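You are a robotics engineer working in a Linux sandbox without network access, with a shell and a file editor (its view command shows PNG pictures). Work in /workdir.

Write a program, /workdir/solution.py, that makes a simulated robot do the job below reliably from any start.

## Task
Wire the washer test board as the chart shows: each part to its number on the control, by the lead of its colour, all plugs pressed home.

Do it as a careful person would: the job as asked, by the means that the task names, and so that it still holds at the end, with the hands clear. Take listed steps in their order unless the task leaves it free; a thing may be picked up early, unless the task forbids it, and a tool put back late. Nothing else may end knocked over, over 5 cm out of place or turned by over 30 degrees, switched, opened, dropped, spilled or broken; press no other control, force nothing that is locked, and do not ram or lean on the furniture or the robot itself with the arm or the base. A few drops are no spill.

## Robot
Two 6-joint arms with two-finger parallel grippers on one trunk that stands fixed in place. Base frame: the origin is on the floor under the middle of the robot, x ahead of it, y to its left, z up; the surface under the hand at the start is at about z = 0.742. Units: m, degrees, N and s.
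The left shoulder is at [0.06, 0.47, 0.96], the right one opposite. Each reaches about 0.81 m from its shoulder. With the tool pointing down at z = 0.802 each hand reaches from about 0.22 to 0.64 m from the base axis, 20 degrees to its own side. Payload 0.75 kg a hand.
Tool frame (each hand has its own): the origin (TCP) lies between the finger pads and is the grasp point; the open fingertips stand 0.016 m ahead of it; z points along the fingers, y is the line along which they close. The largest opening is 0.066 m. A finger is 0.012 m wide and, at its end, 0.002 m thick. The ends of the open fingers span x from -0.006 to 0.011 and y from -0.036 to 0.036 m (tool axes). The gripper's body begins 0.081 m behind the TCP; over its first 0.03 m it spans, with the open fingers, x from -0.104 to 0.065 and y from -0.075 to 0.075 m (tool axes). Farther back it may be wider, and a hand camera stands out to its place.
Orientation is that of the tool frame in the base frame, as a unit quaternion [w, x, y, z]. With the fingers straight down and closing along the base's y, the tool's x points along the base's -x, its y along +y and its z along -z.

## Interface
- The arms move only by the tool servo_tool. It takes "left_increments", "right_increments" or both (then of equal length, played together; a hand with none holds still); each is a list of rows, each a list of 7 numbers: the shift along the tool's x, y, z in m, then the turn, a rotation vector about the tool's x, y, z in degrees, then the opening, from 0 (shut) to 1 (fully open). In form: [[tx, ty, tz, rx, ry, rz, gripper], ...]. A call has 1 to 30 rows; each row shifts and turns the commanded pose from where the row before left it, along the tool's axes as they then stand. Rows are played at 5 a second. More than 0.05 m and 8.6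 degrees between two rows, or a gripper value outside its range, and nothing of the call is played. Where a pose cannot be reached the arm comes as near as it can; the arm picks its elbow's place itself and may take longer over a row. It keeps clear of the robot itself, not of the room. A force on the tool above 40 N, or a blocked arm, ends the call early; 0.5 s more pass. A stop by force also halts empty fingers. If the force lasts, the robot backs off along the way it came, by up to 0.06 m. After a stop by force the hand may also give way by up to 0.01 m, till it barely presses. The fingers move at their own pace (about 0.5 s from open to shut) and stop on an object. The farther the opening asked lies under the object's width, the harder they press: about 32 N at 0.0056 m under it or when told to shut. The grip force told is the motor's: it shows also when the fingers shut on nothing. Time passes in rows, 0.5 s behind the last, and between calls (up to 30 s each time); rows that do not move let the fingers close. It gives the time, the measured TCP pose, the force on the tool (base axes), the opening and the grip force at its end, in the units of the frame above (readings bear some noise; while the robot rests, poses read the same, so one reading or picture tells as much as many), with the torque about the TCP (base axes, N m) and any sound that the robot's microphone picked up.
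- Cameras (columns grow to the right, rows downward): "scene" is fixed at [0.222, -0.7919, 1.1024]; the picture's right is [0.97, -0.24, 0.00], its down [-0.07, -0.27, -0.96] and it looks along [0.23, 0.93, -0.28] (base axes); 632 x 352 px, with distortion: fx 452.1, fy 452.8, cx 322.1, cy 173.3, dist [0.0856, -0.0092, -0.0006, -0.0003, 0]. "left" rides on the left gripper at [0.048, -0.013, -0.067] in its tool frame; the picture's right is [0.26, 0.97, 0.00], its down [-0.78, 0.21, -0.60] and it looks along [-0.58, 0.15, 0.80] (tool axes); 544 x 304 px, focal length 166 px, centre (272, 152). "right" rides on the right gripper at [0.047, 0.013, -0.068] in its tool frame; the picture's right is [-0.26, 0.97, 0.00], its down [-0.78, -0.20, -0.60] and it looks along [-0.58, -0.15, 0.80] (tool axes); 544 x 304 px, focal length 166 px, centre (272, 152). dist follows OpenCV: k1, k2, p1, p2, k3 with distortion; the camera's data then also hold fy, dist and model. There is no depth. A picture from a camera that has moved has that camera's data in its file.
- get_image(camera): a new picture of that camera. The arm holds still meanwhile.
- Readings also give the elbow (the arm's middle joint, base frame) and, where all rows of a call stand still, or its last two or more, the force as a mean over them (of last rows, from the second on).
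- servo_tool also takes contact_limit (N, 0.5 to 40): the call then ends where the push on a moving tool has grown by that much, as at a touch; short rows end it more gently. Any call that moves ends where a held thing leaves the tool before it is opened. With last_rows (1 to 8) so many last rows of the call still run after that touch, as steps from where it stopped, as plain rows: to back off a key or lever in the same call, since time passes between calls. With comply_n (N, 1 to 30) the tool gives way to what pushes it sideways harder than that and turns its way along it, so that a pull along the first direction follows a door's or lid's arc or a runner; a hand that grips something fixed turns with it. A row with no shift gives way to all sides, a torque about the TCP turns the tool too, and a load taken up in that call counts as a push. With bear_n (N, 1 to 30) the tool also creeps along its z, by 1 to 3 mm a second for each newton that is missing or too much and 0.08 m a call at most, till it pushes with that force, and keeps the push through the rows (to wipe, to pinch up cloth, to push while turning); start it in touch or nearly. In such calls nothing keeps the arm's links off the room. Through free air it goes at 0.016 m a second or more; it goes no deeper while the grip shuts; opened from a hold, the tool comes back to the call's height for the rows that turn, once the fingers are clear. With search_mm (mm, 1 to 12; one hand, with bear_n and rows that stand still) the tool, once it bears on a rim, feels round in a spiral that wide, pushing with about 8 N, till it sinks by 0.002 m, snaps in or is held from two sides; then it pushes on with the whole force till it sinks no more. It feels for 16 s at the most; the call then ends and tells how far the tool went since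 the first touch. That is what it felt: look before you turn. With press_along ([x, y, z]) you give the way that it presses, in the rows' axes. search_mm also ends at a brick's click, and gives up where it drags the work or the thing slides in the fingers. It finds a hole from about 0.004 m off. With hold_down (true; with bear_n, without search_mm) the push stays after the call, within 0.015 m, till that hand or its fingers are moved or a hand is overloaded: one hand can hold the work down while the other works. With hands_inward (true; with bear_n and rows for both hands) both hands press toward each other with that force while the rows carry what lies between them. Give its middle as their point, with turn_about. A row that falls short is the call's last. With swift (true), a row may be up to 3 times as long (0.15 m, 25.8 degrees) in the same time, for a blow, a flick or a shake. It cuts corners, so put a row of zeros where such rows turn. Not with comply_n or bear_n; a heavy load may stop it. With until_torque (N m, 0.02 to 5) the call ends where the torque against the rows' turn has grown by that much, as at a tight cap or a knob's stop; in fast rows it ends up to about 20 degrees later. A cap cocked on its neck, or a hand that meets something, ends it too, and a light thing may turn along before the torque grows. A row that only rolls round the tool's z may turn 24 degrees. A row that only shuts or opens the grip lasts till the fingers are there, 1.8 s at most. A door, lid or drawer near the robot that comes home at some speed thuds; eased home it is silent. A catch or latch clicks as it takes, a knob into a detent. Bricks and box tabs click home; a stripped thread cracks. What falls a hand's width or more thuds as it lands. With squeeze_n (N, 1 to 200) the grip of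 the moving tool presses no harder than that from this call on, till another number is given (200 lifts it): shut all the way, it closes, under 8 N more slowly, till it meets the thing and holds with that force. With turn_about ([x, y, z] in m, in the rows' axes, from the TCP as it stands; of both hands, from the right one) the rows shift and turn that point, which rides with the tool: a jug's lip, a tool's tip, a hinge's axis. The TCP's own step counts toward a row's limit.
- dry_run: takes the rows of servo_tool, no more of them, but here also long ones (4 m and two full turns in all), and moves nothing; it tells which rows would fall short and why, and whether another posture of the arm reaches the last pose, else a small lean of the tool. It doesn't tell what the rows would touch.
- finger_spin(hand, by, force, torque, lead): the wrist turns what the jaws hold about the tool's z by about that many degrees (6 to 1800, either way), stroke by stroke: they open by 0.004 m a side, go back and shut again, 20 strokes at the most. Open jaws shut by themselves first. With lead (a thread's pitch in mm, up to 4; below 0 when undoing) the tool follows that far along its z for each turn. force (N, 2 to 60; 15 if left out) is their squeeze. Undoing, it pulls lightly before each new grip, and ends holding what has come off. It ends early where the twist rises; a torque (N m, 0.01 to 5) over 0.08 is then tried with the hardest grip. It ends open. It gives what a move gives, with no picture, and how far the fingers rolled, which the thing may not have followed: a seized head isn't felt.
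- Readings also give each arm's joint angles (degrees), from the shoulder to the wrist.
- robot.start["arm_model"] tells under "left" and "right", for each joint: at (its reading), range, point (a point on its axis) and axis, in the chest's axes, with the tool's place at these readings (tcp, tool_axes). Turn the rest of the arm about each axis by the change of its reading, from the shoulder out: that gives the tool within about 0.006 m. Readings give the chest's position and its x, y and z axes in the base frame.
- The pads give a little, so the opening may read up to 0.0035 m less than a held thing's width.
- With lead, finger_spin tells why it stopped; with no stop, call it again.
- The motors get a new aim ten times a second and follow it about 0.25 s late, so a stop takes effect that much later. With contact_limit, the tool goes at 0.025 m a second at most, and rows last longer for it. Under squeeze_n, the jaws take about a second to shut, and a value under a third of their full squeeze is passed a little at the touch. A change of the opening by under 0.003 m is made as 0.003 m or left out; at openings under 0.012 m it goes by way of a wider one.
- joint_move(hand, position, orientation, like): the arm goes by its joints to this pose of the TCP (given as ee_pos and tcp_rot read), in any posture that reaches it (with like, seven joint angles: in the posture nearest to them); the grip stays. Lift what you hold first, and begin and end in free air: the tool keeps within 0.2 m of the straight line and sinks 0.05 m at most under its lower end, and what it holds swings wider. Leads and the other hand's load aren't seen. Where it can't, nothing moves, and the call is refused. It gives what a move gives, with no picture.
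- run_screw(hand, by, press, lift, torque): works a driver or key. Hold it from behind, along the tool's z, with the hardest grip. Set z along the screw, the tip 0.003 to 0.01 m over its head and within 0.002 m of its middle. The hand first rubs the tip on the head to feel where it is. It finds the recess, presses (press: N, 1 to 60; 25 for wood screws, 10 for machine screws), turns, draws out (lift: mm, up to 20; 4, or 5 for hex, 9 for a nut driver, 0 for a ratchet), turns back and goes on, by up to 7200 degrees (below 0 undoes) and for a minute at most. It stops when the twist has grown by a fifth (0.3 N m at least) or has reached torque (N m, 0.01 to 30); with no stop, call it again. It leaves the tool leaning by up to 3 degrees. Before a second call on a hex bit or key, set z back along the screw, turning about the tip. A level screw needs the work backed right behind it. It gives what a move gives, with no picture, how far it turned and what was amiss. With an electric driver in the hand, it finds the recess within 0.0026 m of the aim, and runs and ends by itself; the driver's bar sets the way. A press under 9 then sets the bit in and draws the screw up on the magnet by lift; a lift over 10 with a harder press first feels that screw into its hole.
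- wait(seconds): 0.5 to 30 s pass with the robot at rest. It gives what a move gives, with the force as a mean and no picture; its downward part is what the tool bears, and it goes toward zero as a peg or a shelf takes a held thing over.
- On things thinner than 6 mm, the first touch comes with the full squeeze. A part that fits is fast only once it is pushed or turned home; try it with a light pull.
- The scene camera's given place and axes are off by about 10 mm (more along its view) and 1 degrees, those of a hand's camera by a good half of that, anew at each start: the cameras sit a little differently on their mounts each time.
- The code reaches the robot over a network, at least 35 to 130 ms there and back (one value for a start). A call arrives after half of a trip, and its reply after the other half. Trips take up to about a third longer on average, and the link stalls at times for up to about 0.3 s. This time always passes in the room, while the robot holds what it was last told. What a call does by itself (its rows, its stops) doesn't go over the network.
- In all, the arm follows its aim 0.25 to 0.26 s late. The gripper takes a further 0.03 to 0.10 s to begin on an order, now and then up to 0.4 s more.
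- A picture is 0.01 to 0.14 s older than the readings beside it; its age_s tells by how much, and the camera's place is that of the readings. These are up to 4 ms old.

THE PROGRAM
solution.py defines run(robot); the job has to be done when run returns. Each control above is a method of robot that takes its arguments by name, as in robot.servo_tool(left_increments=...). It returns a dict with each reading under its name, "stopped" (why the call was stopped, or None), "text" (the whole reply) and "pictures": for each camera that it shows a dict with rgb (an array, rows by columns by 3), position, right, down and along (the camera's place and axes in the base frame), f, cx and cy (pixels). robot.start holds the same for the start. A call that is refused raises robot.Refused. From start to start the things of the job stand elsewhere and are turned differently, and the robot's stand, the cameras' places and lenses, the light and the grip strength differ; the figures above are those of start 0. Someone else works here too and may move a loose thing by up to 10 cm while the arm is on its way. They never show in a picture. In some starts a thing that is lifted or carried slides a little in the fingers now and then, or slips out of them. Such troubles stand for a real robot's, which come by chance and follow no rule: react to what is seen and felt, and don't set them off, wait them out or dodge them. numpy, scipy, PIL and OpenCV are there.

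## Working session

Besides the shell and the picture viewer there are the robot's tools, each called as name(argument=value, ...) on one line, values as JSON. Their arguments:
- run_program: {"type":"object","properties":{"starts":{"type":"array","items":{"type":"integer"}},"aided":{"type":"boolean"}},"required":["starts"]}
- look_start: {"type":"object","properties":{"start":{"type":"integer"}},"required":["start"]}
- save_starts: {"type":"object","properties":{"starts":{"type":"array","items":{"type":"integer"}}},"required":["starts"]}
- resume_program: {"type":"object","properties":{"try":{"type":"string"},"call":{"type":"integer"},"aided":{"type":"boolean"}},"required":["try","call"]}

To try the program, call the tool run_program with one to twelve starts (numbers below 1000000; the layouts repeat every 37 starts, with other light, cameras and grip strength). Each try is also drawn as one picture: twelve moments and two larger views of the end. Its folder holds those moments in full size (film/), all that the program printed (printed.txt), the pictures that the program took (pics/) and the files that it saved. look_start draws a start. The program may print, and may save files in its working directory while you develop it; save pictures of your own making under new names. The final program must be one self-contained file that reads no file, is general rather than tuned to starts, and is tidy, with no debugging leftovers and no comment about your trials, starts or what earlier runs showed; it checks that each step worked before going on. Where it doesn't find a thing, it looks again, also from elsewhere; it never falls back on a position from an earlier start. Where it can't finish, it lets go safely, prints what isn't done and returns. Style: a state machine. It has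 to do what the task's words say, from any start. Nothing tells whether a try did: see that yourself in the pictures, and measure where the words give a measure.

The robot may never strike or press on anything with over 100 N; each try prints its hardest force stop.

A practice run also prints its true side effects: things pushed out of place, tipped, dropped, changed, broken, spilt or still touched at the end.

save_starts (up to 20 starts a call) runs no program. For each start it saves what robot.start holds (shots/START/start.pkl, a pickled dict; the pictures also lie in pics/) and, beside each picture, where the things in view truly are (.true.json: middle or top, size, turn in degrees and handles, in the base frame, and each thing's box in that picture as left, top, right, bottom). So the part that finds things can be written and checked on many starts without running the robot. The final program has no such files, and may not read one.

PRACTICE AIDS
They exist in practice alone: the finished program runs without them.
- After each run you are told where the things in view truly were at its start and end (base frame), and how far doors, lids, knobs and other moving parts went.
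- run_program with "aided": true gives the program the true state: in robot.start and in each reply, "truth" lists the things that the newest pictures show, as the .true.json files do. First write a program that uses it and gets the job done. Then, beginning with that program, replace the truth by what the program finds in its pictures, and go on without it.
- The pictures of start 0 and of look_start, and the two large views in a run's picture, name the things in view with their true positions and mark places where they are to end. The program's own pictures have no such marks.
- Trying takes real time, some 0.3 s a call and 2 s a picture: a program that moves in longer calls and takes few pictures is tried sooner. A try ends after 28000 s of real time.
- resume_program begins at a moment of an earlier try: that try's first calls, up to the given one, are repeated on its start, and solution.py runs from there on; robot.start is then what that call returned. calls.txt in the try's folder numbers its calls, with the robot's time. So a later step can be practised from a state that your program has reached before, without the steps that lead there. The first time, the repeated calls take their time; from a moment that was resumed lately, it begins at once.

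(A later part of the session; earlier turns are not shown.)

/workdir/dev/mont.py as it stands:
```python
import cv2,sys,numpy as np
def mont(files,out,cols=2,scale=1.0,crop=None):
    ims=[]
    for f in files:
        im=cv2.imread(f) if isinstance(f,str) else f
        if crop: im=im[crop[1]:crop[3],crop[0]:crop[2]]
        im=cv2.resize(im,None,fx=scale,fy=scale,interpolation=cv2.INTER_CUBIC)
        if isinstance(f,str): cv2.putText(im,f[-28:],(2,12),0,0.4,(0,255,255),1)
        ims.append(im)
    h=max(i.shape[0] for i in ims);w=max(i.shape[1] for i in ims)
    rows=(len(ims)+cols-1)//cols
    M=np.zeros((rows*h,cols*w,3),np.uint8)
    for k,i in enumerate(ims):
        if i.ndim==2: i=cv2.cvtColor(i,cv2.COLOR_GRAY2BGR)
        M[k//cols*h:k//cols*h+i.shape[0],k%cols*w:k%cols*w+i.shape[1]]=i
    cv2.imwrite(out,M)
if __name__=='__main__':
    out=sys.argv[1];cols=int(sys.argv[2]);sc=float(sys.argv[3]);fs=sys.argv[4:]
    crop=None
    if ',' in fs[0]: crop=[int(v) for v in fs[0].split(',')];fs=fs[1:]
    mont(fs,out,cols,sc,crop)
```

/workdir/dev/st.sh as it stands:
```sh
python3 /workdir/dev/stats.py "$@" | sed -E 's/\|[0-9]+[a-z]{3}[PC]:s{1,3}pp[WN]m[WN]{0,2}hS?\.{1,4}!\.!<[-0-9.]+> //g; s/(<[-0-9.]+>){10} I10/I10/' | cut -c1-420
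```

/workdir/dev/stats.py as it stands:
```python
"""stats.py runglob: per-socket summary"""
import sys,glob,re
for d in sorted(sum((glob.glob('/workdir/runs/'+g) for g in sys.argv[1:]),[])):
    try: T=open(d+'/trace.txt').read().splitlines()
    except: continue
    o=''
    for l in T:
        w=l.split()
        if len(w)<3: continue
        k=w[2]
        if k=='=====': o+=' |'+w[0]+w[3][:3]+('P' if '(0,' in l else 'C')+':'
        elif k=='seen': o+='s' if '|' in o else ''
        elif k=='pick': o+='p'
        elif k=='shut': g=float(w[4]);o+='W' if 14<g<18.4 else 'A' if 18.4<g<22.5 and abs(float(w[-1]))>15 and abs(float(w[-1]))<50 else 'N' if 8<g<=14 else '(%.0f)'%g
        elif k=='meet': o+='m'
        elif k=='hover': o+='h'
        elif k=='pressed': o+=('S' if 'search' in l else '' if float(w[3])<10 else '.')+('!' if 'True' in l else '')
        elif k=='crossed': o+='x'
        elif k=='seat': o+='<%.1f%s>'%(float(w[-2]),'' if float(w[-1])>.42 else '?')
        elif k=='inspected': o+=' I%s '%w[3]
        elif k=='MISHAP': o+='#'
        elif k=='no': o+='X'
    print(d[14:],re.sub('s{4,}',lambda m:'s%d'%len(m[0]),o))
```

run_program(starts=[259,261,262,264,265,267,269,271,272,273,274,275], aided=true)

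```text
start 259: the program ran to its end; ended at 1177 s after 637 calls; force stops 0; side effects: none; picture: runs/066_start259/film.png
truly, at the start (base frame, m): yellow lead middle [0.561, 0.438, 0.749]; yellow plug middle [0.516, 0.343, 0.753], turned 168.0 degrees; yellow plug middle [0.563, 0.333, 0.753], turned 168.0 degrees; red lead middle [0.433, -0.283, 0.749]; red plug middle [0.358, -0.209, 0.753], turned 32.0 degrees; red plug middle [0.398, -0.184, 0.753], turned 32.0 degrees; blue lead middle [0.28, 0.435, 0.749]; blue plug middle [0.279, 0.329, 0.753], turned -167.0 degrees; blue plug middle [0.326, 0.34, 0.753], turned -167.0 degrees; green lead middle [0.638, -0.256, 0.749]; green plug middle [0.548, -0.2, 0.753], turned 45.0 degrees; green plug middle [0.582, -0.166, 0.753], turned 45.0 degrees; black lead middle [0.385, 0.461, 0.749]; black plug middle [0.363, 0.357, 0.753], turned -179.0 degrees; black plug middle [0.411, 0.358, 0.753], turned -179.0 degrees; wiring chart middle [0.737, 0.121, 0.879], turned -78.0 degrees
truly, at the end (base frame, m): yellow lead middle [0.483, 0.195, 0.819]; yellow plug middle [0.379, 0.215, 0.804], turned 94.0 degrees; yellow plug middle [0.521, 0.136, 0.804], turned 96.0 degrees; red lead middle [0.473, 0.133, 0.83]; red plug middle [0.386, 0.144, 0.804], turned -84.0 degrees; red plug middle [0.517, 0.188, 0.804], turned -85.0 degrees; blue lead middle [0.478, 0.082, 0.819]; blue plug middle [0.531, 0.032, 0.804], turned 96.0 degrees; blue plug middle [0.393, 0.072, 0.804], turned 94.0 degrees; green lead middle [0.493, -0.029, 0.811]; green plug middle [0.399, 0.0, 0.804], turned 95.0 degrees; green plug middle [0.535, -0.02, 0.804], turned 95.0 degrees; black lead middle [0.497, 0.005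, 0.838]; black plug middle [0.406, -0.071, 0.804], turned -85.0 degrees; black plug middle [0.525, 0.084, 0.804], turned -85.0 degrees
real 1990 s, cpu 104 s, pics 176

start 261: the program ran to its end; ended at 1369 s after 728 calls; force stops 0; side effects: none; picture: runs/066_start261/film.png
truly, at the start (base frame, m): yellow lead middle [0.476, 0.286, 0.747]; yellow plug middle [0.447, 0.184, 0.75], turned 177.0 degrees; yellow plug middle [0.495, 0.182, 0.75], turned 177.0 degrees; red lead middle [0.269, -0.414, 0.747]; red plug middle [0.246, -0.311, 0.75], turned 0.0 degrees; red plug middle [0.294, -0.311, 0.75], turned 0.0 degrees; blue lead middle [0.264, 0.291, 0.747]; blue plug middle [0.234, 0.189, 0.75], turned 177.0 degrees; blue plug middle [0.282, 0.187, 0.75], turned 177.0 degrees; green lead middle [0.417, -0.461, 0.747]; green plug middle [0.405, -0.355, 0.75], turned -7.0 degrees; green plug middle [0.452, -0.361, 0.75], turned -7.0 degrees; black lead middle [0.363, 0.28, 0.747]; black plug middle [0.355, 0.174, 0.75], turned -171.0 degrees; black plug middle [0.402, 0.181, 0.75], turned -171.0 degrees; wiring chart middle [0.667, 0.025, 0.877], turned -79.0 degrees
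truly, at the end (base frame, m): yellow lead middle [0.406, 0.022, 0.884]; yellow plug middle [0.474, -0.021, 0.802], turned -92.0 degrees; yellow plug middle [0.342, 0.075, 0.802], turned 88.0 degrees; red lead middle [0.407, 0.018, 0.83]; red plug middle [0.475, 0.031, 0.802], turned 89.0 degrees; red plug middle [0.34, 0.003, 0.802], turned -92.0 degrees; blue lead middle [0.444, -0.078, 0.823]; blue plug middle [0.338, -0.069, 0.802], turned 88.0 degrees; blue plug middle [0.47, -0.125, 0.802], turned -92.0 degrees; green lead middle [0.419, -0.181, 0.808]; green plug middle [0.469, -0.177, 0.802], turned -92.0 degrees; green plug middle [0.336, -0.141, 0.802], turned 90.0 degrees; black lead middle [0.408, -0.138, 0.821]; black plug middle [0.333, -0.213, 0.802], turned -92.0 degrees; black plug middle [0.472, -0.073, 0.802], turned -92.0 degrees
real 2458 s, cpu 117 s, pics 189

start 262: the program ran to its end; ended at 1449 s after 816 calls; force stops 0; side effects: none; picture: runs/066_start262/film.png
truly, at the start (base frame, m): yellow lead middle [0.576, 0.401, 0.744]; yellow plug middle [0.573, 0.295, 0.748], turned -168.0 degrees; yellow plug middle [0.62, 0.305, 0.748], turned -168.0 degrees; red lead middle [0.383, -0.333, 0.744]; red plug middle [0.369, -0.228, 0.748], turned -5.0 degrees; red plug middle [0.417, -0.233, 0.748], turned -5.0 degrees; blue lead middle [0.346, 0.418, 0.746]; blue plug middle [0.315, 0.323, 0.748], turned 179.0 degrees; blue plug middle [0.347, 0.309, 0.748], turned 170.0 degrees; green lead middle [0.474, -0.34, 0.744]; green plug middle [0.485, -0.234, 0.748], turned -19.0 degrees; green plug middle [0.53, -0.25, 0.748], turned -19.0 degrees; black lead middle [0.391, 0.416, 0.744]; black plug middle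 [0.422, 0.308, 0.748], turned -158.0 degrees; black plug middle [0.456, 0.342, 0.748], turned -156.0 degrees; wiring chart middle [0.744, 0.088, 0.874], turned -92.0 degrees
truly, at the end (base frame, m): yellow lead middle [0.498, 0.163, 0.818]; yellow plug middle [0.398, 0.188, 0.799], turned 88.0 degrees; yellow plug middle [0.53, 0.093, 0.799], turned 89.0 degrees; red lead middle [0.469, 0.09, 0.821]; red plug middle [0.396, 0.116, 0.799], turned -90.0 degrees; red plug middle [0.531, 0.145, 0.799], turned -91.0 degrees; blue lead middle [0.451, 0.001, 0.82]; blue plug middle [0.394, 0.044, 0.799], turned 88.0 degrees; blue plug middle [0.527, -0.011, 0.799], turned -92.0 degrees; green lead middle [0.497, -0.023, 0.816]; green plug middle [0.525, -0.064, 0.8], turned 88.0 degrees; green plug middle [0.392, -0.028, 0.799], turned 89.0 degrees; black lead middle [0.435, -0.051, 0.831]; black plug middle [0.528, 0.04, 0.8], turned -92.0 degrees; black plug middle [0.39, -0.1, 0.799], turned -90.0 degrees
In lift: stopped in row 4 (left hand): the held thing left the tool; the commanded pose is now the measured one
real 2394 s, cpu 131 s, pics 225

start 264: the program ran to its end; ended at 1277 s after 680 calls; force stops 0; side effects: none; picture: runs/066_start264/film.png
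truly, at the start (base frame, m): yellow lead middle [0.542, 0.413, 0.742]; yellow plug middle [0.529, 0.309, 0.746], turned -174.0 degrees; yellow plug middle [0.576, 0.314, 0.746], turned -174.0 degrees; red lead middle [0.323, -0.339, 0.742]; red plug middle [0.314, -0.234, 0.746], turned -8.0 degrees; red plug middle [0.362, -0.241, 0.746], turned -8.0 degrees; blue lead middle [0.278, 0.361, 0.742]; blue plug middle [0.272, 0.255, 0.746], turned -170.0 degrees; blue plug middle [0.32, 0.263, 0.746], turned -170.0 degrees; green lead middle [0.455, -0.315, 0.742]; green plug middle [0.441, -0.21, 0.746], turned -5.0 degrees; green plug middle [0.488, -0.215, 0.746], turned -5.0 degrees; black lead middle [0.456, 0.399, 0.742]; black plug middle [0.429, 0.296, 0.746], turned 178.0 degrees; black plug middle [0.477, 0.295, 0.746], turned 178.0 degrees; wiring chart middle [0.734, 0.027, 0.872], turned -95.0 degrees
truly, at the end (base frame, m): yellow lead middle [0.494, 0.152, 0.811]; yellow plug middle [0.395, 0.181, 0.797], turned 87.0 degrees; yellow plug middle [0.527, 0.086, 0.797], turned 89.0 degrees; red lead middle [0.464, 0.092, 0.802]; red plug middle [0.393, 0.109, 0.797], turned -90.0 degrees; red plug middle [0.528, 0.138, 0.797], turned -92.0 degrees; blue lead middle [0.451, 0.007, 0.814]; blue plug middle [0.525, -0.018, 0.797], turned -92.0 degrees; blue plug middle [0.392, 0.037, 0.797], turned -91.0 degrees; green lead middle [0.496, -0.023, 0.811]; green plug middle [0.523, -0.07, 0.797], turned 89.0 degrees; green plug middle [0.391, -0.035, 0.797], turned 89.0 degrees; black lead middle [0.455, -0.017, 0.825]; black plug middle [0.526, 0.034, 0.797], turned -92.0 degrees; black plug middle [0.389, -0.107, 0.797], turned -92.0 degrees
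real 2481 s, cpu 115 s, pics 182

start 265: the program ran to its end; ended at 1273 s after 719 calls; force stops 0; side effects: none; picture: runs/066_start265/film.png
truly, at the start (base frame, m): yellow lead middle [0.657, 0.336, 0.747]; yellow plug middle [0.623, 0.236, 0.75], turned 174.0 degrees; yellow plug middle [0.671, 0.231, 0.75], turned 174.0 degrees; red lead middle [0.314, -0.378, 0.747]; red plug middle [0.334, -0.274, 0.75], turned -24.0 degrees; red plug middle [0.377, -0.293, 0.75], turned -24.0 degrees; blue lead middle [0.514, 0.386, 0.747]; blue plug middle [0.464, 0.292, 0.75], turned 165.0 degrees; blue plug middle [0.511, 0.28, 0.75], turned 165.0 degrees; green lead middle [0.539, -0.375, 0.747]; green plug middle [0.566, -0.272, 0.75], turned -28.0 degrees; green plug middle [0.608, -0.295, 0.75], turned -28.0 degrees; black lead middle [0.493, 0.31, 0.752]; black plug middle [0.477, 0.208, 0.75], turned -177.0 degrees; black plug middle [0.525, 0.21, 0.75], turned -177.0 degrees
truly, at the end (base frame, m): yellow lead middle [0.549, 0.106, 0.855]; yellow plug middle [0.458, 0.119, 0.802], turned 86.0 degrees; yellow plug middle [0.586, 0.018, 0.802], turned -94.0 degrees; red lead middle [0.518, 0.032, 0.807]; red plug middle [0.589, 0.07, 0.802], turned 86.0 degrees; red plug middle [0.453, 0.047, 0.802], turned -93.0 degrees; blue lead middle [0.503, -0.111, 0.839]; blue plug middle [0.448, -0.025, 0.802], turned -93.0 degrees; blue plug middle [0.578, -0.086, 0.802], turned -94.0 degrees; green lead middle [0.528, -0.144, 0.808]; green plug middle [0.443, -0.096, 0.802], turned 86.0 degrees; green plug middle [0.574, -0.138, 0.802], turned 86.0 degrees; black lead middle [0.536, -0.137, 0.835]; black plug middle [0.437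, -0.168, 0.802], turned -95.0 degrees; black plug middle [0.582, -0.034, 0.802], turned 86.0 degrees
real 2081 s, cpu 122 s, pics 211

start 267: the program did not end by itself; ended at 1132 s after 666 calls; force stops 0; side effects: none; picture: runs/066_start267/film.png
truly, at the start (base frame, m): yellow lead middle [0.471, 0.437, 0.748]; yellow plug middle [0.434, 0.338, 0.751], turned 173.0 degrees; yellow plug middle [0.482, 0.332, 0.751], turned 173.0 degrees; red lead middle [0.303, -0.27, 0.748]; red plug middle [0.238, -0.187, 0.751], turned 25.0 degrees; red plug middle [0.281, -0.166, 0.751], turned 25.0 degrees; blue lead middle [0.258, 0.462, 0.748]; blue plug middle [0.235, 0.359, 0.751], turned -179.0 degrees; blue plug middle [0.283, 0.359, 0.751], turned -179.0 degrees; green lead middle [0.384, -0.281, 0.748]; green plug middle [0.355, -0.179, 0.751], turned 2.0 degrees; green plug middle [0.403, -0.177, 0.751], turned 2.0 degrees; black lead middle [0.368, 0.421, 0.748]; black plug middle [0.335, 0.32, 0.751], turned 175.0 degrees; black plug middle [0.383, 0.316, 0.751], turned 175.0 degrees; wiring chart middle [0.666, 0.144, 0.878], turned -76.0 degrees
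truly, at the end (base frame, m): yellow lead middle [0.333, 0.269, 0.786]; yellow plug middle [0.316, 0.209, 0.803], turned 89.0 degrees; yellow plug middle [0.375, 0.394, 0.751], turned 168.0 degrees; red lead middle [0.38, 0.117, 0.811]; red plug middle [0.449, 0.164, 0.803], turned 88.0 degrees; red plug middle [0.314, 0.136, 0.803], turned -91.0 degrees; blue lead middle [0.406, 0.033, 0.833]; blue plug middle [0.311, 0.065, 0.803], turned 88.0 degrees; blue plug middle [0.443, 0.008, 0.803], turned -93.0 degrees; green lead middle [0.408, 0.018, 0.823]; green plug middle [0.442, -0.044, 0.803], turned 89.0 degrees; green plug middle [0.309, -0.007, 0.803], turned 89.0 degrees; black lead middle [0.37, -0.146, 0.788]; black plug middle [0.298, -0.239, 0.757], turned -72.0 degrees; black plug middle [0.306, -0.079, 0.803], turned -92.0 degrees
In pick: a pose was out of reach
In pick: a pose was out of reach

start 269: the program ran to its end; ended at 1187 s after 660 calls; force stops 0; side effects: none; picture: runs/066_start269/film.png
truly, at the start (base frame, m): yellow lead middle [0.62, 0.223, 0.752]; yellow plug middle [0.55, 0.144, 0.755], turned 152.0 degrees; yellow plug middle [0.592, 0.121, 0.755], turned 152.0 degrees; red lead middle [0.279, -0.443, 0.752]; red plug middle [0.289, -0.338, 0.755], turned -18.0 degrees; red plug middle [0.334, -0.353, 0.755], turned -18.0 degrees; blue lead middle [0.355, 0.229, 0.752]; blue plug middle [0.302, 0.137, 0.755], turned 163.0 degrees; blue plug middle [0.348, 0.123, 0.755], turned 163.0 degrees; green lead middle [0.491, -0.482, 0.752]; green plug middle [0.427, -0.398, 0.755], turned 24.0 degrees; green plug middle [0.47, -0.378, 0.755], turned 24.0 degrees; black lead middle [0.439, 0.262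, 0.752]; black plug middle [0.4, 0.163, 0.755], turned 171.0 degrees; black plug middle [0.448, 0.156, 0.755], turned 171.0 degrees
truly, at the end (base frame, m): yellow lead middle [0.468, -0.017, 0.821]; yellow plug middle [0.372, 0.027, 0.807], turned 84.0 degrees; yellow plug middle [0.494, -0.08, 0.807], turned 83.0 degrees; red lead middle [0.424, -0.062, 0.814]; red plug middle [0.363, -0.045, 0.807], turned -97.0 degrees; red plug middle [0.5, -0.029, 0.807], turned -97.0 degrees; blue lead middle [0.459, -0.134, 0.827]; blue plug middle [0.355, -0.116, 0.807], turned 82.0 degrees; blue plug middle [0.482, -0.184, 0.807], turned -97.0 degrees; green lead middle [0.427, -0.246, 0.808]; green plug middle [0.347, -0.187, 0.807], turned 83.0 degrees; green plug middle [0.476, -0.236, 0.807], turned -97.0 degrees; black lead middle [0.418, -0.193, 0.832]; black plug middle [0.338, -0.259, 0.807], turned -98.0 degrees; black plug middle [0.488, -0.132, 0.807], turned -98.0 degrees
real 2140 s, cpu 109 s, pics 176

start 271: the program ran to its end; ended at 1317 s after 696 calls; force stops 0; side effects: none; picture: runs/066_start271/film.png
truly, at the start (base frame, m): yellow lead middle [0.489, 0.339, 0.748]; yellow plug middle [0.496, 0.233, 0.751], turned -163.0 degrees; yellow plug middle [0.542, 0.247, 0.751], turned -163.0 degrees; red lead middle [0.27, -0.369, 0.748]; red plug middle [0.303, -0.269, 0.751], turned -31.0 degrees; red plug middle [0.344, -0.294, 0.751], turned -31.0 degrees; blue lead middle [0.27, 0.298, 0.751]; blue plug middle [0.202, 0.213, 0.751], turned 152.0 degrees; blue plug middle [0.248, 0.197, 0.751], turned 153.0 degrees; green lead middle [0.525, -0.363, 0.748]; green plug middle [0.492, -0.262, 0.751], turned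 5.0 degrees; green plug middle [0.539, -0.258, 0.751], turned 5.0 degrees; black lead middle [0.31, 0.328, 0.748]; black plug middle [0.351, 0.23, 0.751], turned -146.0 degrees; black plug middle [0.39, 0.257, 0.751], turned -146.0 degrees; wiring chart middle [0.715, 0.112, 0.878], turned -85.0 degrees
truly, at the end (base frame, m): yellow lead middle [0.436, 0.117, 0.836]; yellow plug middle [0.335, 0.115, 0.803], turned 94.0 degrees; yellow plug middle [0.475, 0.033, 0.803], turned -85.0 degrees; red lead middle [0.413, 0.019, 0.819]; red plug middle [0.472, 0.085, 0.803], turned 94.0 degrees; red plug middle [0.34, 0.044, 0.803], turned -85.0 degrees; blue lead middle [0.422, -0.079, 0.809]; blue plug middle [0.345, -0.028, 0.803], turned 93.0 degrees; blue plug middle [0.482, -0.071, 0.803], turned -88.0 degrees; green lead middle [0.444, -0.131, 0.812]; green plug middle [0.35, -0.1, 0.803], turned 93.0 degrees; green plug middle [0.486, -0.123, 0.803], turned 93.0 degrees; black lead middle [0.439, -0.113, 0.818]; black plug middle [0.479, -0.019, 0.803], turned 93.0 degrees; black plug middle [0.355, -0.172, 0.803], turned -86.0 degrees
In hand_over: the other hand got no hold of the plug
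real 2319 s, cpu 113 s, pics 189

start 272: the program ran to its end; ended at 1164 s after 636 calls; force stops 0; side effects: none; picture: runs/066_start272/film.png
truly, at the start (base frame, m): yellow lead middle [0.571, 0.355, 0.751]; yellow plug middle [0.559, 0.252, 0.754], turned -177.0 degrees; yellow plug middle [0.606, 0.254, 0.754], turned -173.0 degrees; red lead middle [0.349, -0.33, 0.751]; red plug middle [0.346, -0.224, 0.754], turned -11.0 degrees; red plug middle [0.393, -0.234, 0.754], turned -11.0 degrees; blue lead middle [0.392, 0.411, 0.751]; blue plug middle [0.361, 0.31, 0.754], turned 176.0 degrees; blue plug middle [0.409, 0.306, 0.754], turned 176.0 degrees; green lead middle [0.516, -0.364, 0.751]; green plug middle [0.537, -0.26, 0.754], turned -25.0 degrees; green plug middle [0.581, -0.28, 0.754], turned -25.0 degrees; black lead middle [0.49, 0.382, 0.751]; black plug middle [0.458, 0.281, 0.754], turned 171.0 degrees; black plug middle [0.499, 0.277, 0.754], turned 171.0 degrees
truly, at the end (base frame, m): yellow lead middle [0.539, 0.13, 0.841]; yellow plug middle [0.439, 0.163, 0.806], turned 86.0 degrees; yellow plug middle [0.566, 0.062, 0.806], turned 86.0 degrees; red lead middle [0.505, 0.087, 0.828]; red plug middle [0.57, 0.114, 0.806], turned 86.0 degrees; red plug middle [0.434, 0.091, 0.806], turned -93.0 degrees; blue lead middle [0.495, -0.019, 0.809]; blue plug middle [0.429, 0.019, 0.806], turned 86.0 degrees; blue plug middle [0.559, -0.042, 0.806], turned -95.0 degrees; green lead middle [0.511, -0.094, 0.812]; green plug middle [0.424, -0.053, 0.806], turned 86.0 degrees; green plug middle [0.555, -0.094, 0.806], turned 86.0 degrees; black lead middle [0.491, -0.058, 0.818]; black plug middle [0.562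, 0.01, 0.806], turned 86.0 degrees; black plug middle [0.419, -0.124, 0.806], turned -94.0 degrees
In lift: stopped in row 6 (left hand): the held thing left the tool; the commanded pose is now the measured one
real 1919 s, cpu 106 s, pics 173

start 273: the program ran to its end; ended at 1359 s after 713 calls; force stops 0; side effects: none; picture: runs/066_start273/film.png
truly, at the start (base frame, m): yellow lead middle [0.474, 0.373, 0.733]; yellow plug middle [0.493, 0.269, 0.736], turned -156.0 degrees; yellow plug middle [0.537, 0.288, 0.736], turned -156.0 degrees; red lead middle [0.306, -0.317, 0.733]; red plug middle [0.287, -0.213, 0.736], turned -3.0 degrees; red plug middle [0.335, -0.216, 0.736], turned -3.0 degrees; blue lead middle [0.222, 0.369, 0.733]; blue plug middle [0.239, 0.264, 0.736], turned 177.0 degrees; green lead middle [0.431, -0.374, 0.733]; green plug middle [0.389, -0.276, 0.736], turned 10.0 degrees; green plug middle [0.437, -0.268, 0.736], turned 10.0 degrees; black lead middle [0.382, 0.414, 0.733]; black plug middle [0.359, 0.31, 0.736], turned -179.0 degrees; black plug middle [0.407, 0.31, 0.736], turned -179.0 degrees; wiring chart middle [0.688, 0.085, 0.863], turned -93.0 degrees
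truly, at the end (base frame, m): yellow lead middle [0.425, 0.159, 0.822]; yellow plug middle [0.326, 0.165, 0.788], turned 89.0 degrees; yellow plug middle [0.458, 0.071, 0.788], turned -90.0 degrees; red lead middle [0.394, 0.107, 0.807]; red plug middle [0.459, 0.123, 0.788], turned 90.0 degrees; red plug middle [0.324, 0.093, 0.788], turned -92.0 degrees; blue lead middle [0.425, 0.015, 0.807]; blue plug middle [0.323, 0.021, 0.788], turned 88.0 degrees; blue plug middle [0.456, -0.034, 0.788], turned -92.0 degrees; green lead middle [0.426, -0.038, 0.806]; green plug middle [0.455, -0.086, 0.788], turned 89.0 degrees; green plug middle [0.322, -0.051, 0.788], turned 90.0 degrees; black lead middle [0.41, -0.052, 0.807]; black plug middle [0.457, 0.019, 0.788], turned 89.0 degrees; black plug middle [0.32, -0.123, 0.788], turned -91.0 degrees
In pick: a pose was out of reach
real 2239 s, cpu 120 s, pics 195

start 274: the program ran to its end; ended at 2338 s after 1365 calls; force stops 1, the hardest at 40 N; side effects: none; picture: runs/066_start274/film.png
truly, at the start (base frame, m): yellow lead middle [0.738, 0.284, 0.751]; yellow plug middle [0.685, 0.192, 0.754], turned 163.0 degrees; yellow plug middle [0.731, 0.179, 0.754], turned 163.0 degrees; red lead middle [0.473, -0.423, 0.751]; red plug middle [0.411, -0.337, 0.754], turned 23.0 degrees; red plug middle [0.456, -0.319, 0.754], turned 23.0 degrees; blue lead middle [0.377, 0.276, 0.751]; blue plug middle [0.343, 0.175, 0.754], turned 175.0 degrees; blue plug middle [0.391, 0.171, 0.754], turned 175.0 degrees; green lead middle [0.73, -0.385, 0.751]; green plug middle [0.642, -0.326, 0.754], turned 43.0 degrees; green plug middle [0.677, -0.293, 0.754], turned 43.0 degrees; black lead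 middle [0.464, 0.326, 0.751]; black plug middle [0.48, 0.221, 0.754], turned -159.0 degrees; black plug middle [0.524, 0.238, 0.754], turned -159.0 degrees
truly, at the end (base frame, m): yellow lead middle [0.753, 0.28, 0.751]; yellow plug middle [0.741, 0.178, 0.754], turned -176.0 degrees; yellow plug middle [0.763, 0.176, 0.754], turned 175.0 degrees; red lead middle [0.571, 0.057, 0.823]; red plug middle [0.609, 0.059, 0.806], turned -83.0 degrees; red plug middle [0.479, 0.012, 0.805], turned -85.0 degrees; blue lead middle [0.555, -0.09, 0.812]; blue plug middle [0.626, -0.096, 0.805], turned -84.0 degrees; blue plug middle [0.487, -0.059, 0.805], turned -84.0 degrees; green lead middle [0.584, -0.165, 0.808]; green plug middle [0.495, -0.131, 0.805], turned 96.0 degrees; green plug middle [0.632, -0.148, 0.806], turned 97.0 degrees; black lead middle [0.566, -0.12, 0.83]; black plug middle [0.503, -0.203, 0.805], turned -83.0 degrees; black plug middle [0.62, -0.045, 0.805], turned -85.0 degrees
In lift: the plug has slipped out
Not done: the yellow lead is not plugged into the coin drop.
Not done: the yellow lead is not plugged into control 2.
real 3149 s, cpu 249 s, pics 526

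start 275: the program ran to its end; ended at 2383 s after 1341 calls; force stops 3, the hardest at 52 N; side effects: none; picture: runs/066_start275/film.png
truly, at the start (base frame, m): yellow lead middle [0.411, 0.27, 0.742]; yellow plug middle [0.422, 0.165, 0.745], turned -161.0 degrees; yellow plug middle [0.467, 0.18, 0.745], turned -161.0 degrees; red lead middle [0.337, -0.456, 0.742]; red plug middle [0.29, -0.362, 0.745], turned 13.0 degrees; red plug middle [0.336, -0.351, 0.745], turned 13.0 degrees; blue lead middle [0.259, 0.307, 0.742]; blue plug middle [0.208, 0.214, 0.745], turned 165.0 degrees; blue plug middle [0.254, 0.201, 0.745], turned 165.0 degrees; green lead middle [0.509, -0.402, 0.742]; green plug middle [0.458, -0.309, 0.745], turned 15.0 degrees; green plug middle [0.504, -0.297, 0.745], turned 15.0 degrees; black lead middle [0.333, 0.298, 0.742]; black plug middle [0.303, 0.196, 0.745], turned 176.0 degrees; black plug middle [0.351, 0.193, 0.745], turned 176.0 degrees; wiring chart middle [0.698, -0.174, 0.872], turned -68.0 degrees
truly, at the end (base frame, m): yellow lead middle [0.422, 0.049, 0.827]; yellow plug middle [0.319, 0.069, 0.797], turned 95.0 degrees; yellow plug middle [0.461, -0.009, 0.797], turned 97.0 degrees; red lead middle [0.399, 0.048, 0.801]; red plug middle [0.456, 0.042, 0.797], turned 96.0 degrees; red plug middle [0.326, -0.002, 0.797], turned -84.0 degrees; blue lead middle [0.437, -0.066, 0.815]; blue plug middle [0.332, -0.074, 0.797], turned 95.0 degrees; blue plug middle [0.471, -0.113, 0.797], turned -86.0 degrees; green lead middle [0.352, -0.183, 0.79]; green plug middle [0.338, -0.147, 0.798], turned 96.0 degrees; green plug middle [0.423, -0.133, 0.771], turned 70.0 degrees; black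 lead middle [0.418, -0.142, 0.816]; black plug middle [0.346, -0.217, 0.797], turned 95.0 degrees; black plug middle [0.466, -0.061, 0.797], turned 95.0 degrees
In hand_over: stopped in row 4 (right hand): the arm was blocked (hand on the other arm); the commanded pose is now the measured one
In recover: stopped in row 3 (right hand): the force on the tool passed its limit at 40 N (the readings are from after the stop) (hand on the other arm); the commanded pose is now the measured one
In meet: stopped in row 14 (right hand): the arm was blocked; the commanded pose is now the measured one
In meet: stopped in row 4 (right hand): the arm was blocked; the commanded pose is now the measured one
In hand_over: stopped in row 18 (left hand): the force on the tool passed its limit at 52 N (the readings are from after the stop); the commanded pose is now the measured one
In carry: stopped in row 28 (right hand): the arm was blocked; the commanded pose is now the measured one
In meet: stopped in row 7 (right hand): the held thing left the tool; the commanded pose is now the measured one
In meet: stopped in row 25 (right hand): the held thing left the tool; the commanded pose is now the measured one
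In meet: stopped in row 10 (right hand): the arm was blocked; the commanded pose is now the measured one
In carry: stopped in row 3 (right hand): the arm was blocked; the commanded pose is now the measured one
In meet: stopped in row 6 (right hand): the held thing left the tool; the commanded pose is now the measured one
In meet: stopped in row 8 (right hand): the arm was blocked; the commanded pose is now the measured one
In meet: stopped in row 8 (right hand): the arm was blocked; the commanded pose is now the measured one
In hand_over: the other hand got no hold of the plug
In carry: stopped in row 30 (right hand): the arm was blocked; the commanded pose is now the measured one
In carry: stopped in row 12 (right hand): the arm was blocked (hand on something outside); the commanded pose is now the measured one
In insert: stopped in row 7 (right hand): the force on the tool passed its limit at 40 N (the readings are from after the stop); the commanded pose is now the measured one
Not done: the green lead is not plugged into control 5.
real 3615 s, cpu 237 s, pics 393
```

```bash
cd /workdir && rm -rf dev/src_066 && cp -r src dev/src_066; ls -la runs/066_start267/; cat runs/066_start267/printed.txt; tail -8 runs/066_start267/calls.txt | cut -c1-260; ls runs/066_start267/pics | tail -3; mkdir -p /tmp/hold; mv runs/066_start267 /tmp/hold/; sh dev/st.sh '066_*'; mv /tmp/hold/066_start267 runs/
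```

```text
total 1672
drwxr-xr-x   4 agent agent    4096 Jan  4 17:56 .
drwxr-xr-x 174 agent agent    4096 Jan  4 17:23 ..
-rw-r--r--   1 agent agent   14949 Jan  1  1970 calls.txt
drwxr-xr-x   2 agent agent    4096 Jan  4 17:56 film
-rw-r--r--   1 agent agent 1562223 Jan  1  1970 film.png
drwxr-xr-x   2 agent agent   20480 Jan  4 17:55 pics
-rw-r--r--   1 agent agent      66 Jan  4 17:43 printed.txt
-rw-r--r--   1 agent agent   87270 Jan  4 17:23 solution.py
In pick: a pose was out of reach
In pick: a pose was out of reach
659 1124.9 s servo_tool
660 1124.9 s get_image
661 1127.7 s servo_tool
662 1127.8 s get_image
663 1130.0 s servo_tool
664 1130.1 s get_image
665 1131.9 s servo_tool
666 1132.0 s get_image
716_right.png
718_right.json
718_right.png
066_start259  |527yelC:sppNmWWh..!.!<0.4><0.3><1.9><1.2><1.3><1.4>I10 
066_start261  |99greC:sppNmW(20)Wh...!.!<-0.4> |322blaC:sppNmNWhS!.!<0.4> |545yelC:sppWmNWhS......<3.3>W.!.!<0.3><0.6><0.4><0.8><0.2><1.6><1.4><1.7><0.5><1.2><-0.5><-0.3><-0.3> I9  |664blaP:<1.9>W......<0.1><0.0>I10 
066_start262  |168bluC:sppW# |337blaC:s12ppAm(24)Wh..!.!<0.2> |459redP:sppWm(19)Wh.!.!<0.4> |519redC:ssppNmW(21)Wh..!.!<0.2> |656yelC:sppNmWWh.!.!<0.2><-0.1><0.5><1.2><0.2><1.1><1.2><1.5><1.6><1.7><1.0><0.4><0.1> I9  |754blaP:<1.7>W......<0.3>I10 
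066_start264  |260blaP:sppWmWh......h..!.!<-0.2> |473yelP:sppWm(21)WWh.!.!<0.8> |537yelC:sppNmNWhhSh......<2.0>W.!.!<0.7><2.9><1.1>I10 
066_start265  |317blaC:s13ppNmNWh..!.!<-0.1> |623yelC:sppNmNWh..!.!<0.9>I10 
066_start269  |97greC:sppWmWWh.....!.!<0.2> |266blaP:sppWm(21)Wh.!.!<0.1> |442redC:ssppNmWWhS!.!<1.1> |572yelC:sppNmWh.!.!<0.0>I10 
066_start271  |259blaP:sppWm(19)(19)(19)#mWmNWh.!.!<0.3> |599yelC:sppWmWWh.!.!<0.8><0.8><0.9>I10 
066_start272  |152bluC:sppW# |221bluP:sppWmWhS......<3.7>W...!.!<0.9> |539yelC:sppNmWWh.!.!<0.1><1.2>I10 
066_start273  |47greP:sppWm(21)WWh..!.!<-0.0> |109greC:spp(0) |192bluC:spp# |208bluC:sppWmWhS.....!.!<-0.4> |369blaC:s4ppNmNmWWh...!.!<0.1> |614yelC:sppWmWWh.!.!<-0.1><0.8>I10 
066_start274  |326blaC:s11ppNmWWh..!.!<0.4> |488redC:sppWmWWhSh..!.!<0.4> |560yelP:sppN# |581yelP:spp(0) |602yelP:s4pp(0) |671yelC:s5 |733yelC:s4 |791yelC:s4 |849yelP:s4 |907yelP:s4p |967yelP:s5 |1029yelP:s4 |1087yelC:s5 |1150yelC:s4 |1209yelC:s4 |1266yelC:s4<1.6><0.7><2.0><0.2><0.2><-0.2><0.1><1.3><-0.3><-0.4><-0.1> I8 
066_start275  |108greC:sppNmW## |151greC:s9ppNm#m#m# |254greC:sppWmWW#m# |403blaP:sppWmWhh....<2.8?>(0) |469blaP:ssppWmWWh..!.!<1.5>W......<1.3> |822greC:sppWm# |847greC:ssppWm#mWW#m#<0.4><1.4><0.4><0.5><0.9><3.6?><-1.4?><3.7?><0.3><0.4><-0.1><-1.1> I8  |946blaP:<1.4?>(0) |957greC:s6ppWm#m#m# |1063greC:ssppNmWNW#mNW#mNWh# |1184blaP:s10ppNmNWhh.!.!<-0.7><0.4><0.9><0.8><0.8><1.0><0.9><0.7><-0.2><0.1> I9 
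```

View /workdir/runs/066_start267/film.png

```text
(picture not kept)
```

```bash
cd /workdir && awk '{printf "%s", ($4=="get_image")?"i":($4=="wait")?"W":"."}' runs/066_start267/calls.txt | fold -w 200; echo; ls runs/066_start267/pics/*.png | wc -l; ls runs/066_start267/pics/*.png | tail -66 | sed 's/.*\///; s/.png//' | tr '\n' ' '; ls -la --time-style=full-iso runs/066_start267/pics | tail -4; python3 - <<'E'
import cv2,glob,numpy as np
F=sorted(glob.glob('/workdir/runs/066_start267/pics/*.png'))
F=F[-48:][::2]
ims=[]
for f in F:
    im=cv2.resize(cv2.imread(f),(408,228),interpolation=cv2.INTER_AREA);cv2.putText(im,f.split('/')[-1][:-4],(2,12),0,.45,(255,0,255),1);ims.append(im)
cv2.imwrite('/workdir/view/p1.png',np.vstack([np.hstack(ims[k:k+4]) for k in range(0,24,4)]))
E
```

```text
.i.i.ii.i.i.i.i.i.i.i.i.i.i.ii.i.i.i.i.i.i.i.i..i.i.i.i.i.....i..ii..........ii....ii...W.i..............i...i.i.i.i.i.....i..ii.......ii.....ii..W.i........i....i.i.i.i.i....i..ii.......ii...W.W.i...
.......i...i.i.i.i.i......i..ii......ii.....ii..W.i........i......i...i.i.i.i.i............i..ii.........ii...W.W.i.........i...i.i.i.i.i......i....i.i.i.i.i.i.i.....i.i.i.i.i.i.i.i.i.i.i.i.i.i.i.i.i.
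i..i.i.i.i.i.i.i.i.i.i.i.i.i.i.i.i.i.i..i.....i.i.i.i.i....i..ii......ii...W.W.i........i...i.i.i.i.i....i...ii........ii....ii..W.i........i....i...i.i.i.i.i.........i..ii.......ii....ii..W.W.i......
..i...i.i.i.i.i.i.i.i.i.i.i.i.i.i.i.i.i.i..i.i.i.i.i.i.i.i.i.i.i.i
215
505_right 508_left 509_right 516_left 517_right 526_left 535_left 540_left 542_left 544_left 546_left 548_left 553_left 557_left 558_right 567_left 568_right 573_left 574_right 580_left 589_left 595_left 599_left 601_left 603_left 605_left 607_left 617_left 620_left 621_right 630_left 631_right 636_left 637_right 644_left 653_left 658_left 660_left 662_left 664_left 666_left 668_left 670_left 672_left 674_left 676_left 678_left 680_left 682_left 684_left 686_left 688_left 690_left 692_left 695_right 698_right 700_right 702_right 704_right 706_right 708_right 710_right 712_right 714_right 716_right 718_right -rw-r--r-- 1 agent agent    198 1970-01-01 00:00:00.000000000 +0000 716_right.json
-rw-r--r-- 1 agent agent 224707 1970-01-01 00:00:00.000000000 +0000 716_right.png
-rw-r--r-- 1 agent agent    199 1970-01-01 00:00:00.000000000 +0000 718_right.json
-rw-r--r-- 1 agent agent 211590 1970-01-01 00:00:00.000000000 +0000 718_right.png
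```

View /workdir/view/p1.png

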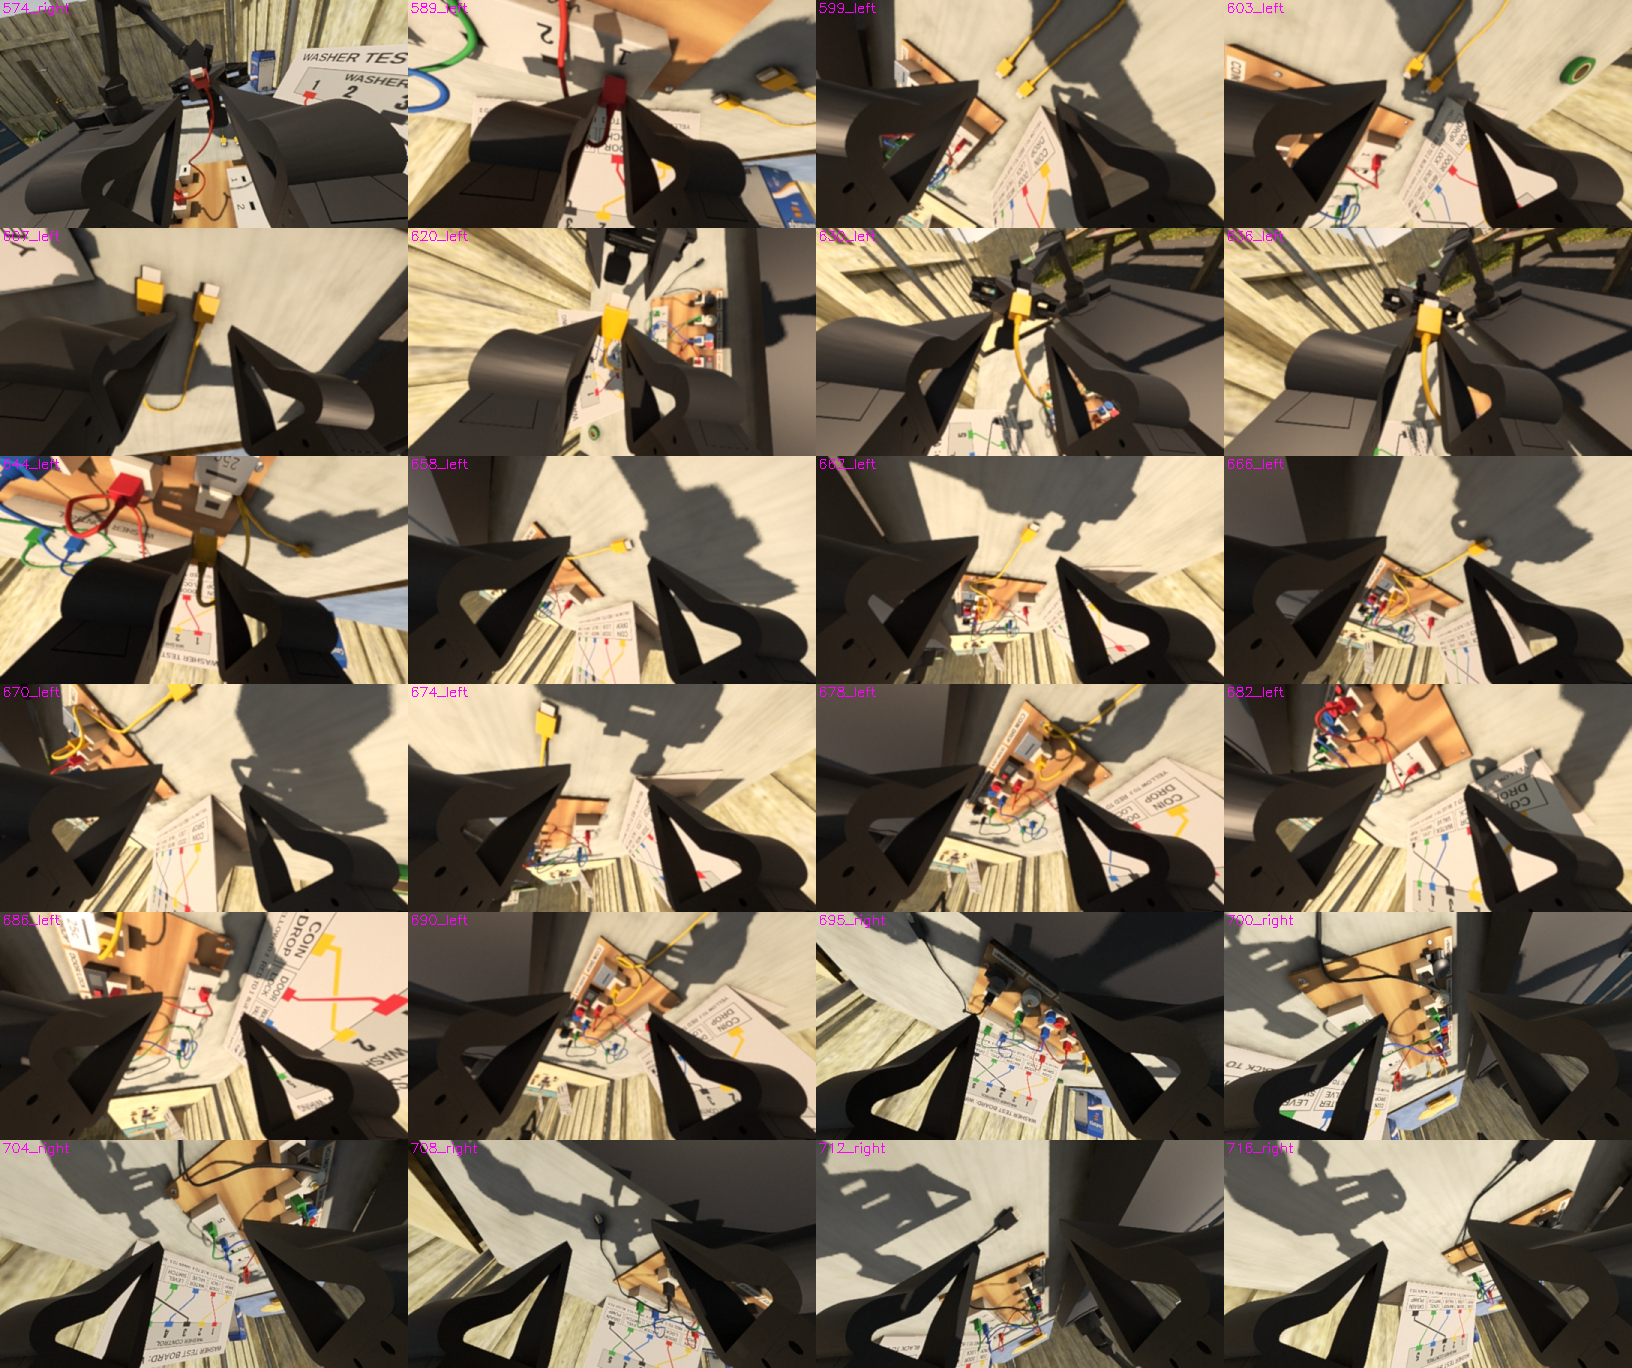

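```bash
cd /workdir && free -m; cat /sys/fs/cgroup/memory.max /sys/fs/cgroup/memory.peak /sys/fs/cgroup/memory.events 2>&1; df -h /tmp /workdir | cat; du -sh /tmp/*.pkl | sort -h | tail -5; dmesg 2>/dev/null | tail -5; ps aux --sort=-rss | head -5 | cut -c1-200; cat dev/load.py; cat runs/066_start267/pics/718_right.json
```

```text
               total        used        free      shared  buff/cache   available
Mem:            3984         392        3333          13         517        3592
Swap:              0           0           0
cat: /sys/fs/cgroup/memory.max: No such file or directory
cat: /sys/fs/cgroup/memory.peak: No such file or directory
cat: /sys/fs/cgroup/memory.events: No such file or directory
Filesystem      Size  Used Avail Use% Mounted on
/dev/vda        252G   19G   63G  23% /
/dev/vda        252G   19G   63G  23% /
560M	/tmp/held3.pkl
598M	/tmp/find20.pkl
720M	/tmp/held3_old.pkl
760M	/tmp/held5.pkl
977M	/tmp/seat.pkl
USER       PID %CPU %MEM    VSZ   RSS TTY      STAT START   TIME COMMAND
root         1  0.5  0.3  67232 14524 ?        S<Ll 00:04   6:04 /process_api --firecracker-init --addr 0.0.0.0:2024 --max-ws-buffer-size 32768 --block-local-connections --log-vsock-port 5002 --contro
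agent     5203  0.0  0.1   7112  4200 ?        R    18:26   0:00 ps aux --sort=-rss
agent      450  0.0  0.0   6208  3656 ?        Ss   00:04   0:01 bash /dev/fd/3
"""dev helper: exec all src files into this namespace, plus drawing helpers"""
import glob,pickle,sys,time,json,os
sys.path.insert(0,'/workdir/dev')
for _f in sorted(glob.glob('/workdir/src/*.py')):
    exec(compile(open(_f).read(),_f,'exec'))
from mont import mont
np.set_printoptions(suppress=True,linewidth=220,precision=3)
def read_pose(d,h):
    q=d[h+'_tcp_rot'];T=shift(d[h+'_ee_pos']);T[:3,:3]=Rotation.from_quat([q[1],q[2],q[3],q[0]]).as_matrix();return T
def canvas(v,s=2,gamma=.7):
    im=((np.clip(v.rgb,0,255)/255)**gamma*255).astype(np.uint8)[...,::-1]
    return cv2.resize(im,None,fx=s,fy=s,interpolation=cv2.INTER_CUBIC)
def dots(im,px,s=2,col=(0,255,0),r=1):
    for p in px:
        if abs(p).max()<3000: cv2.circle(im,(int(round(((p[0]+.5)*s-.5)*4)),int(round(((p[1]+.5)*s-.5)*4))),int(r*4),col,-1,cv2.LINE_AA,2)
    return im
def draw(im,v,outline,T,s=2,col=(0,255,0),r=.7):
    P=outline.rows[:,:3];px=v.project(carry(T,P))
    ok=(sample(v.clear,px)>.99)&~outline.hidden(P,place(inverse(T)))
    return dots(im,px[ok],s,col,r)
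def label(im,t,y=14): cv2.putText(im,t,(3,y),0,.5,(0,0,0),3);cv2.putText(im,t,(3,y),0,.5,(0,255,255),1);return im
def load_log(run):
    L,N=pickle.load(open(f'{run}/log.pkl','rb'))
    for n,k,o in L:
        for p in (o.get('pictures') or {}).values(): p['rgb']=cv2.imdecode(p['rgb'],1)
    return L,N
def log_pics(L):
    """(call index, hand, picture, last reading, truth)"""
    last=None
    for i,(n,k,o) in enumerate(L):
        if 'left_ee_pos' in o: last=o
        for c,p in (o.get('pictures') or {}).items():
            if c!='scene': yield i,c,p,last,o.get('truth')
def log_view(c,p,last):
    a=Arms.__new__(Arms);a.reply=last
    return View(p,c,a.joints(c),a.gap(c))
def dataset(s):
    """calibrated views and true plugs of a collector run"""
    if s in (0,3,4,6,21,35):
        L,N=load_log(f'runs/018_start{s}');rig=Rig();rig.mount,rig.errors,rig.sightings,rig.board=N[0]
    else:
        L,N=load_log(f'runs/017_start{s}');rig=Rig();rig.mount,_,obs=pickle.load(open('dev/calib1.pkl','rb'))[s]
        for x in obs: rig.sightings[x[1]].append((x[2],x[3],np.linalg.cholesky(np.linalg.inv(np.linalg.inv(x[4])*4+np.diag([.4*MM]*3+[.1*DEG]*3)**2)).T))
        x=obs[1];rig.board=forward(x[1],x[2])@rig.mount[x[1]]@x[3];rig.adjust()
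    V=[];T={}
    for i,c,p,last,tr in log_pics(L):
        v=log_view(c,p,last);v.mask_fingers(rig.mount[c]);v.pose=rig.tool(c,v.joints)@rig.mount[c];v.i=i;V.append(v)
        for t in tr or []:
            if 'plug' in t['name']: T[t['name'].split()[0],tuple(np.round(t['centre'],2))]=shift(t['centre'])@turn(Z,t['yaw']+90)@turn(Y,90)@shift(-.0005*Z)
    return rig,V,[(k[0],P) for k,P in T.items()]
SETS=(0,3,4,6,21,35,2,8,18,1)
{"position": [0.4548, -0.3101, 0.9339], "right": [-0.7869, 0.5778, 0.2165], "down": [0.5991, 0.6318, 0.4918], "along": [0.1474, 0.5167, -0.8434], "f": 166.3, "cx": 272.0, "cy": 152.0, "age_s": 0.029}
```

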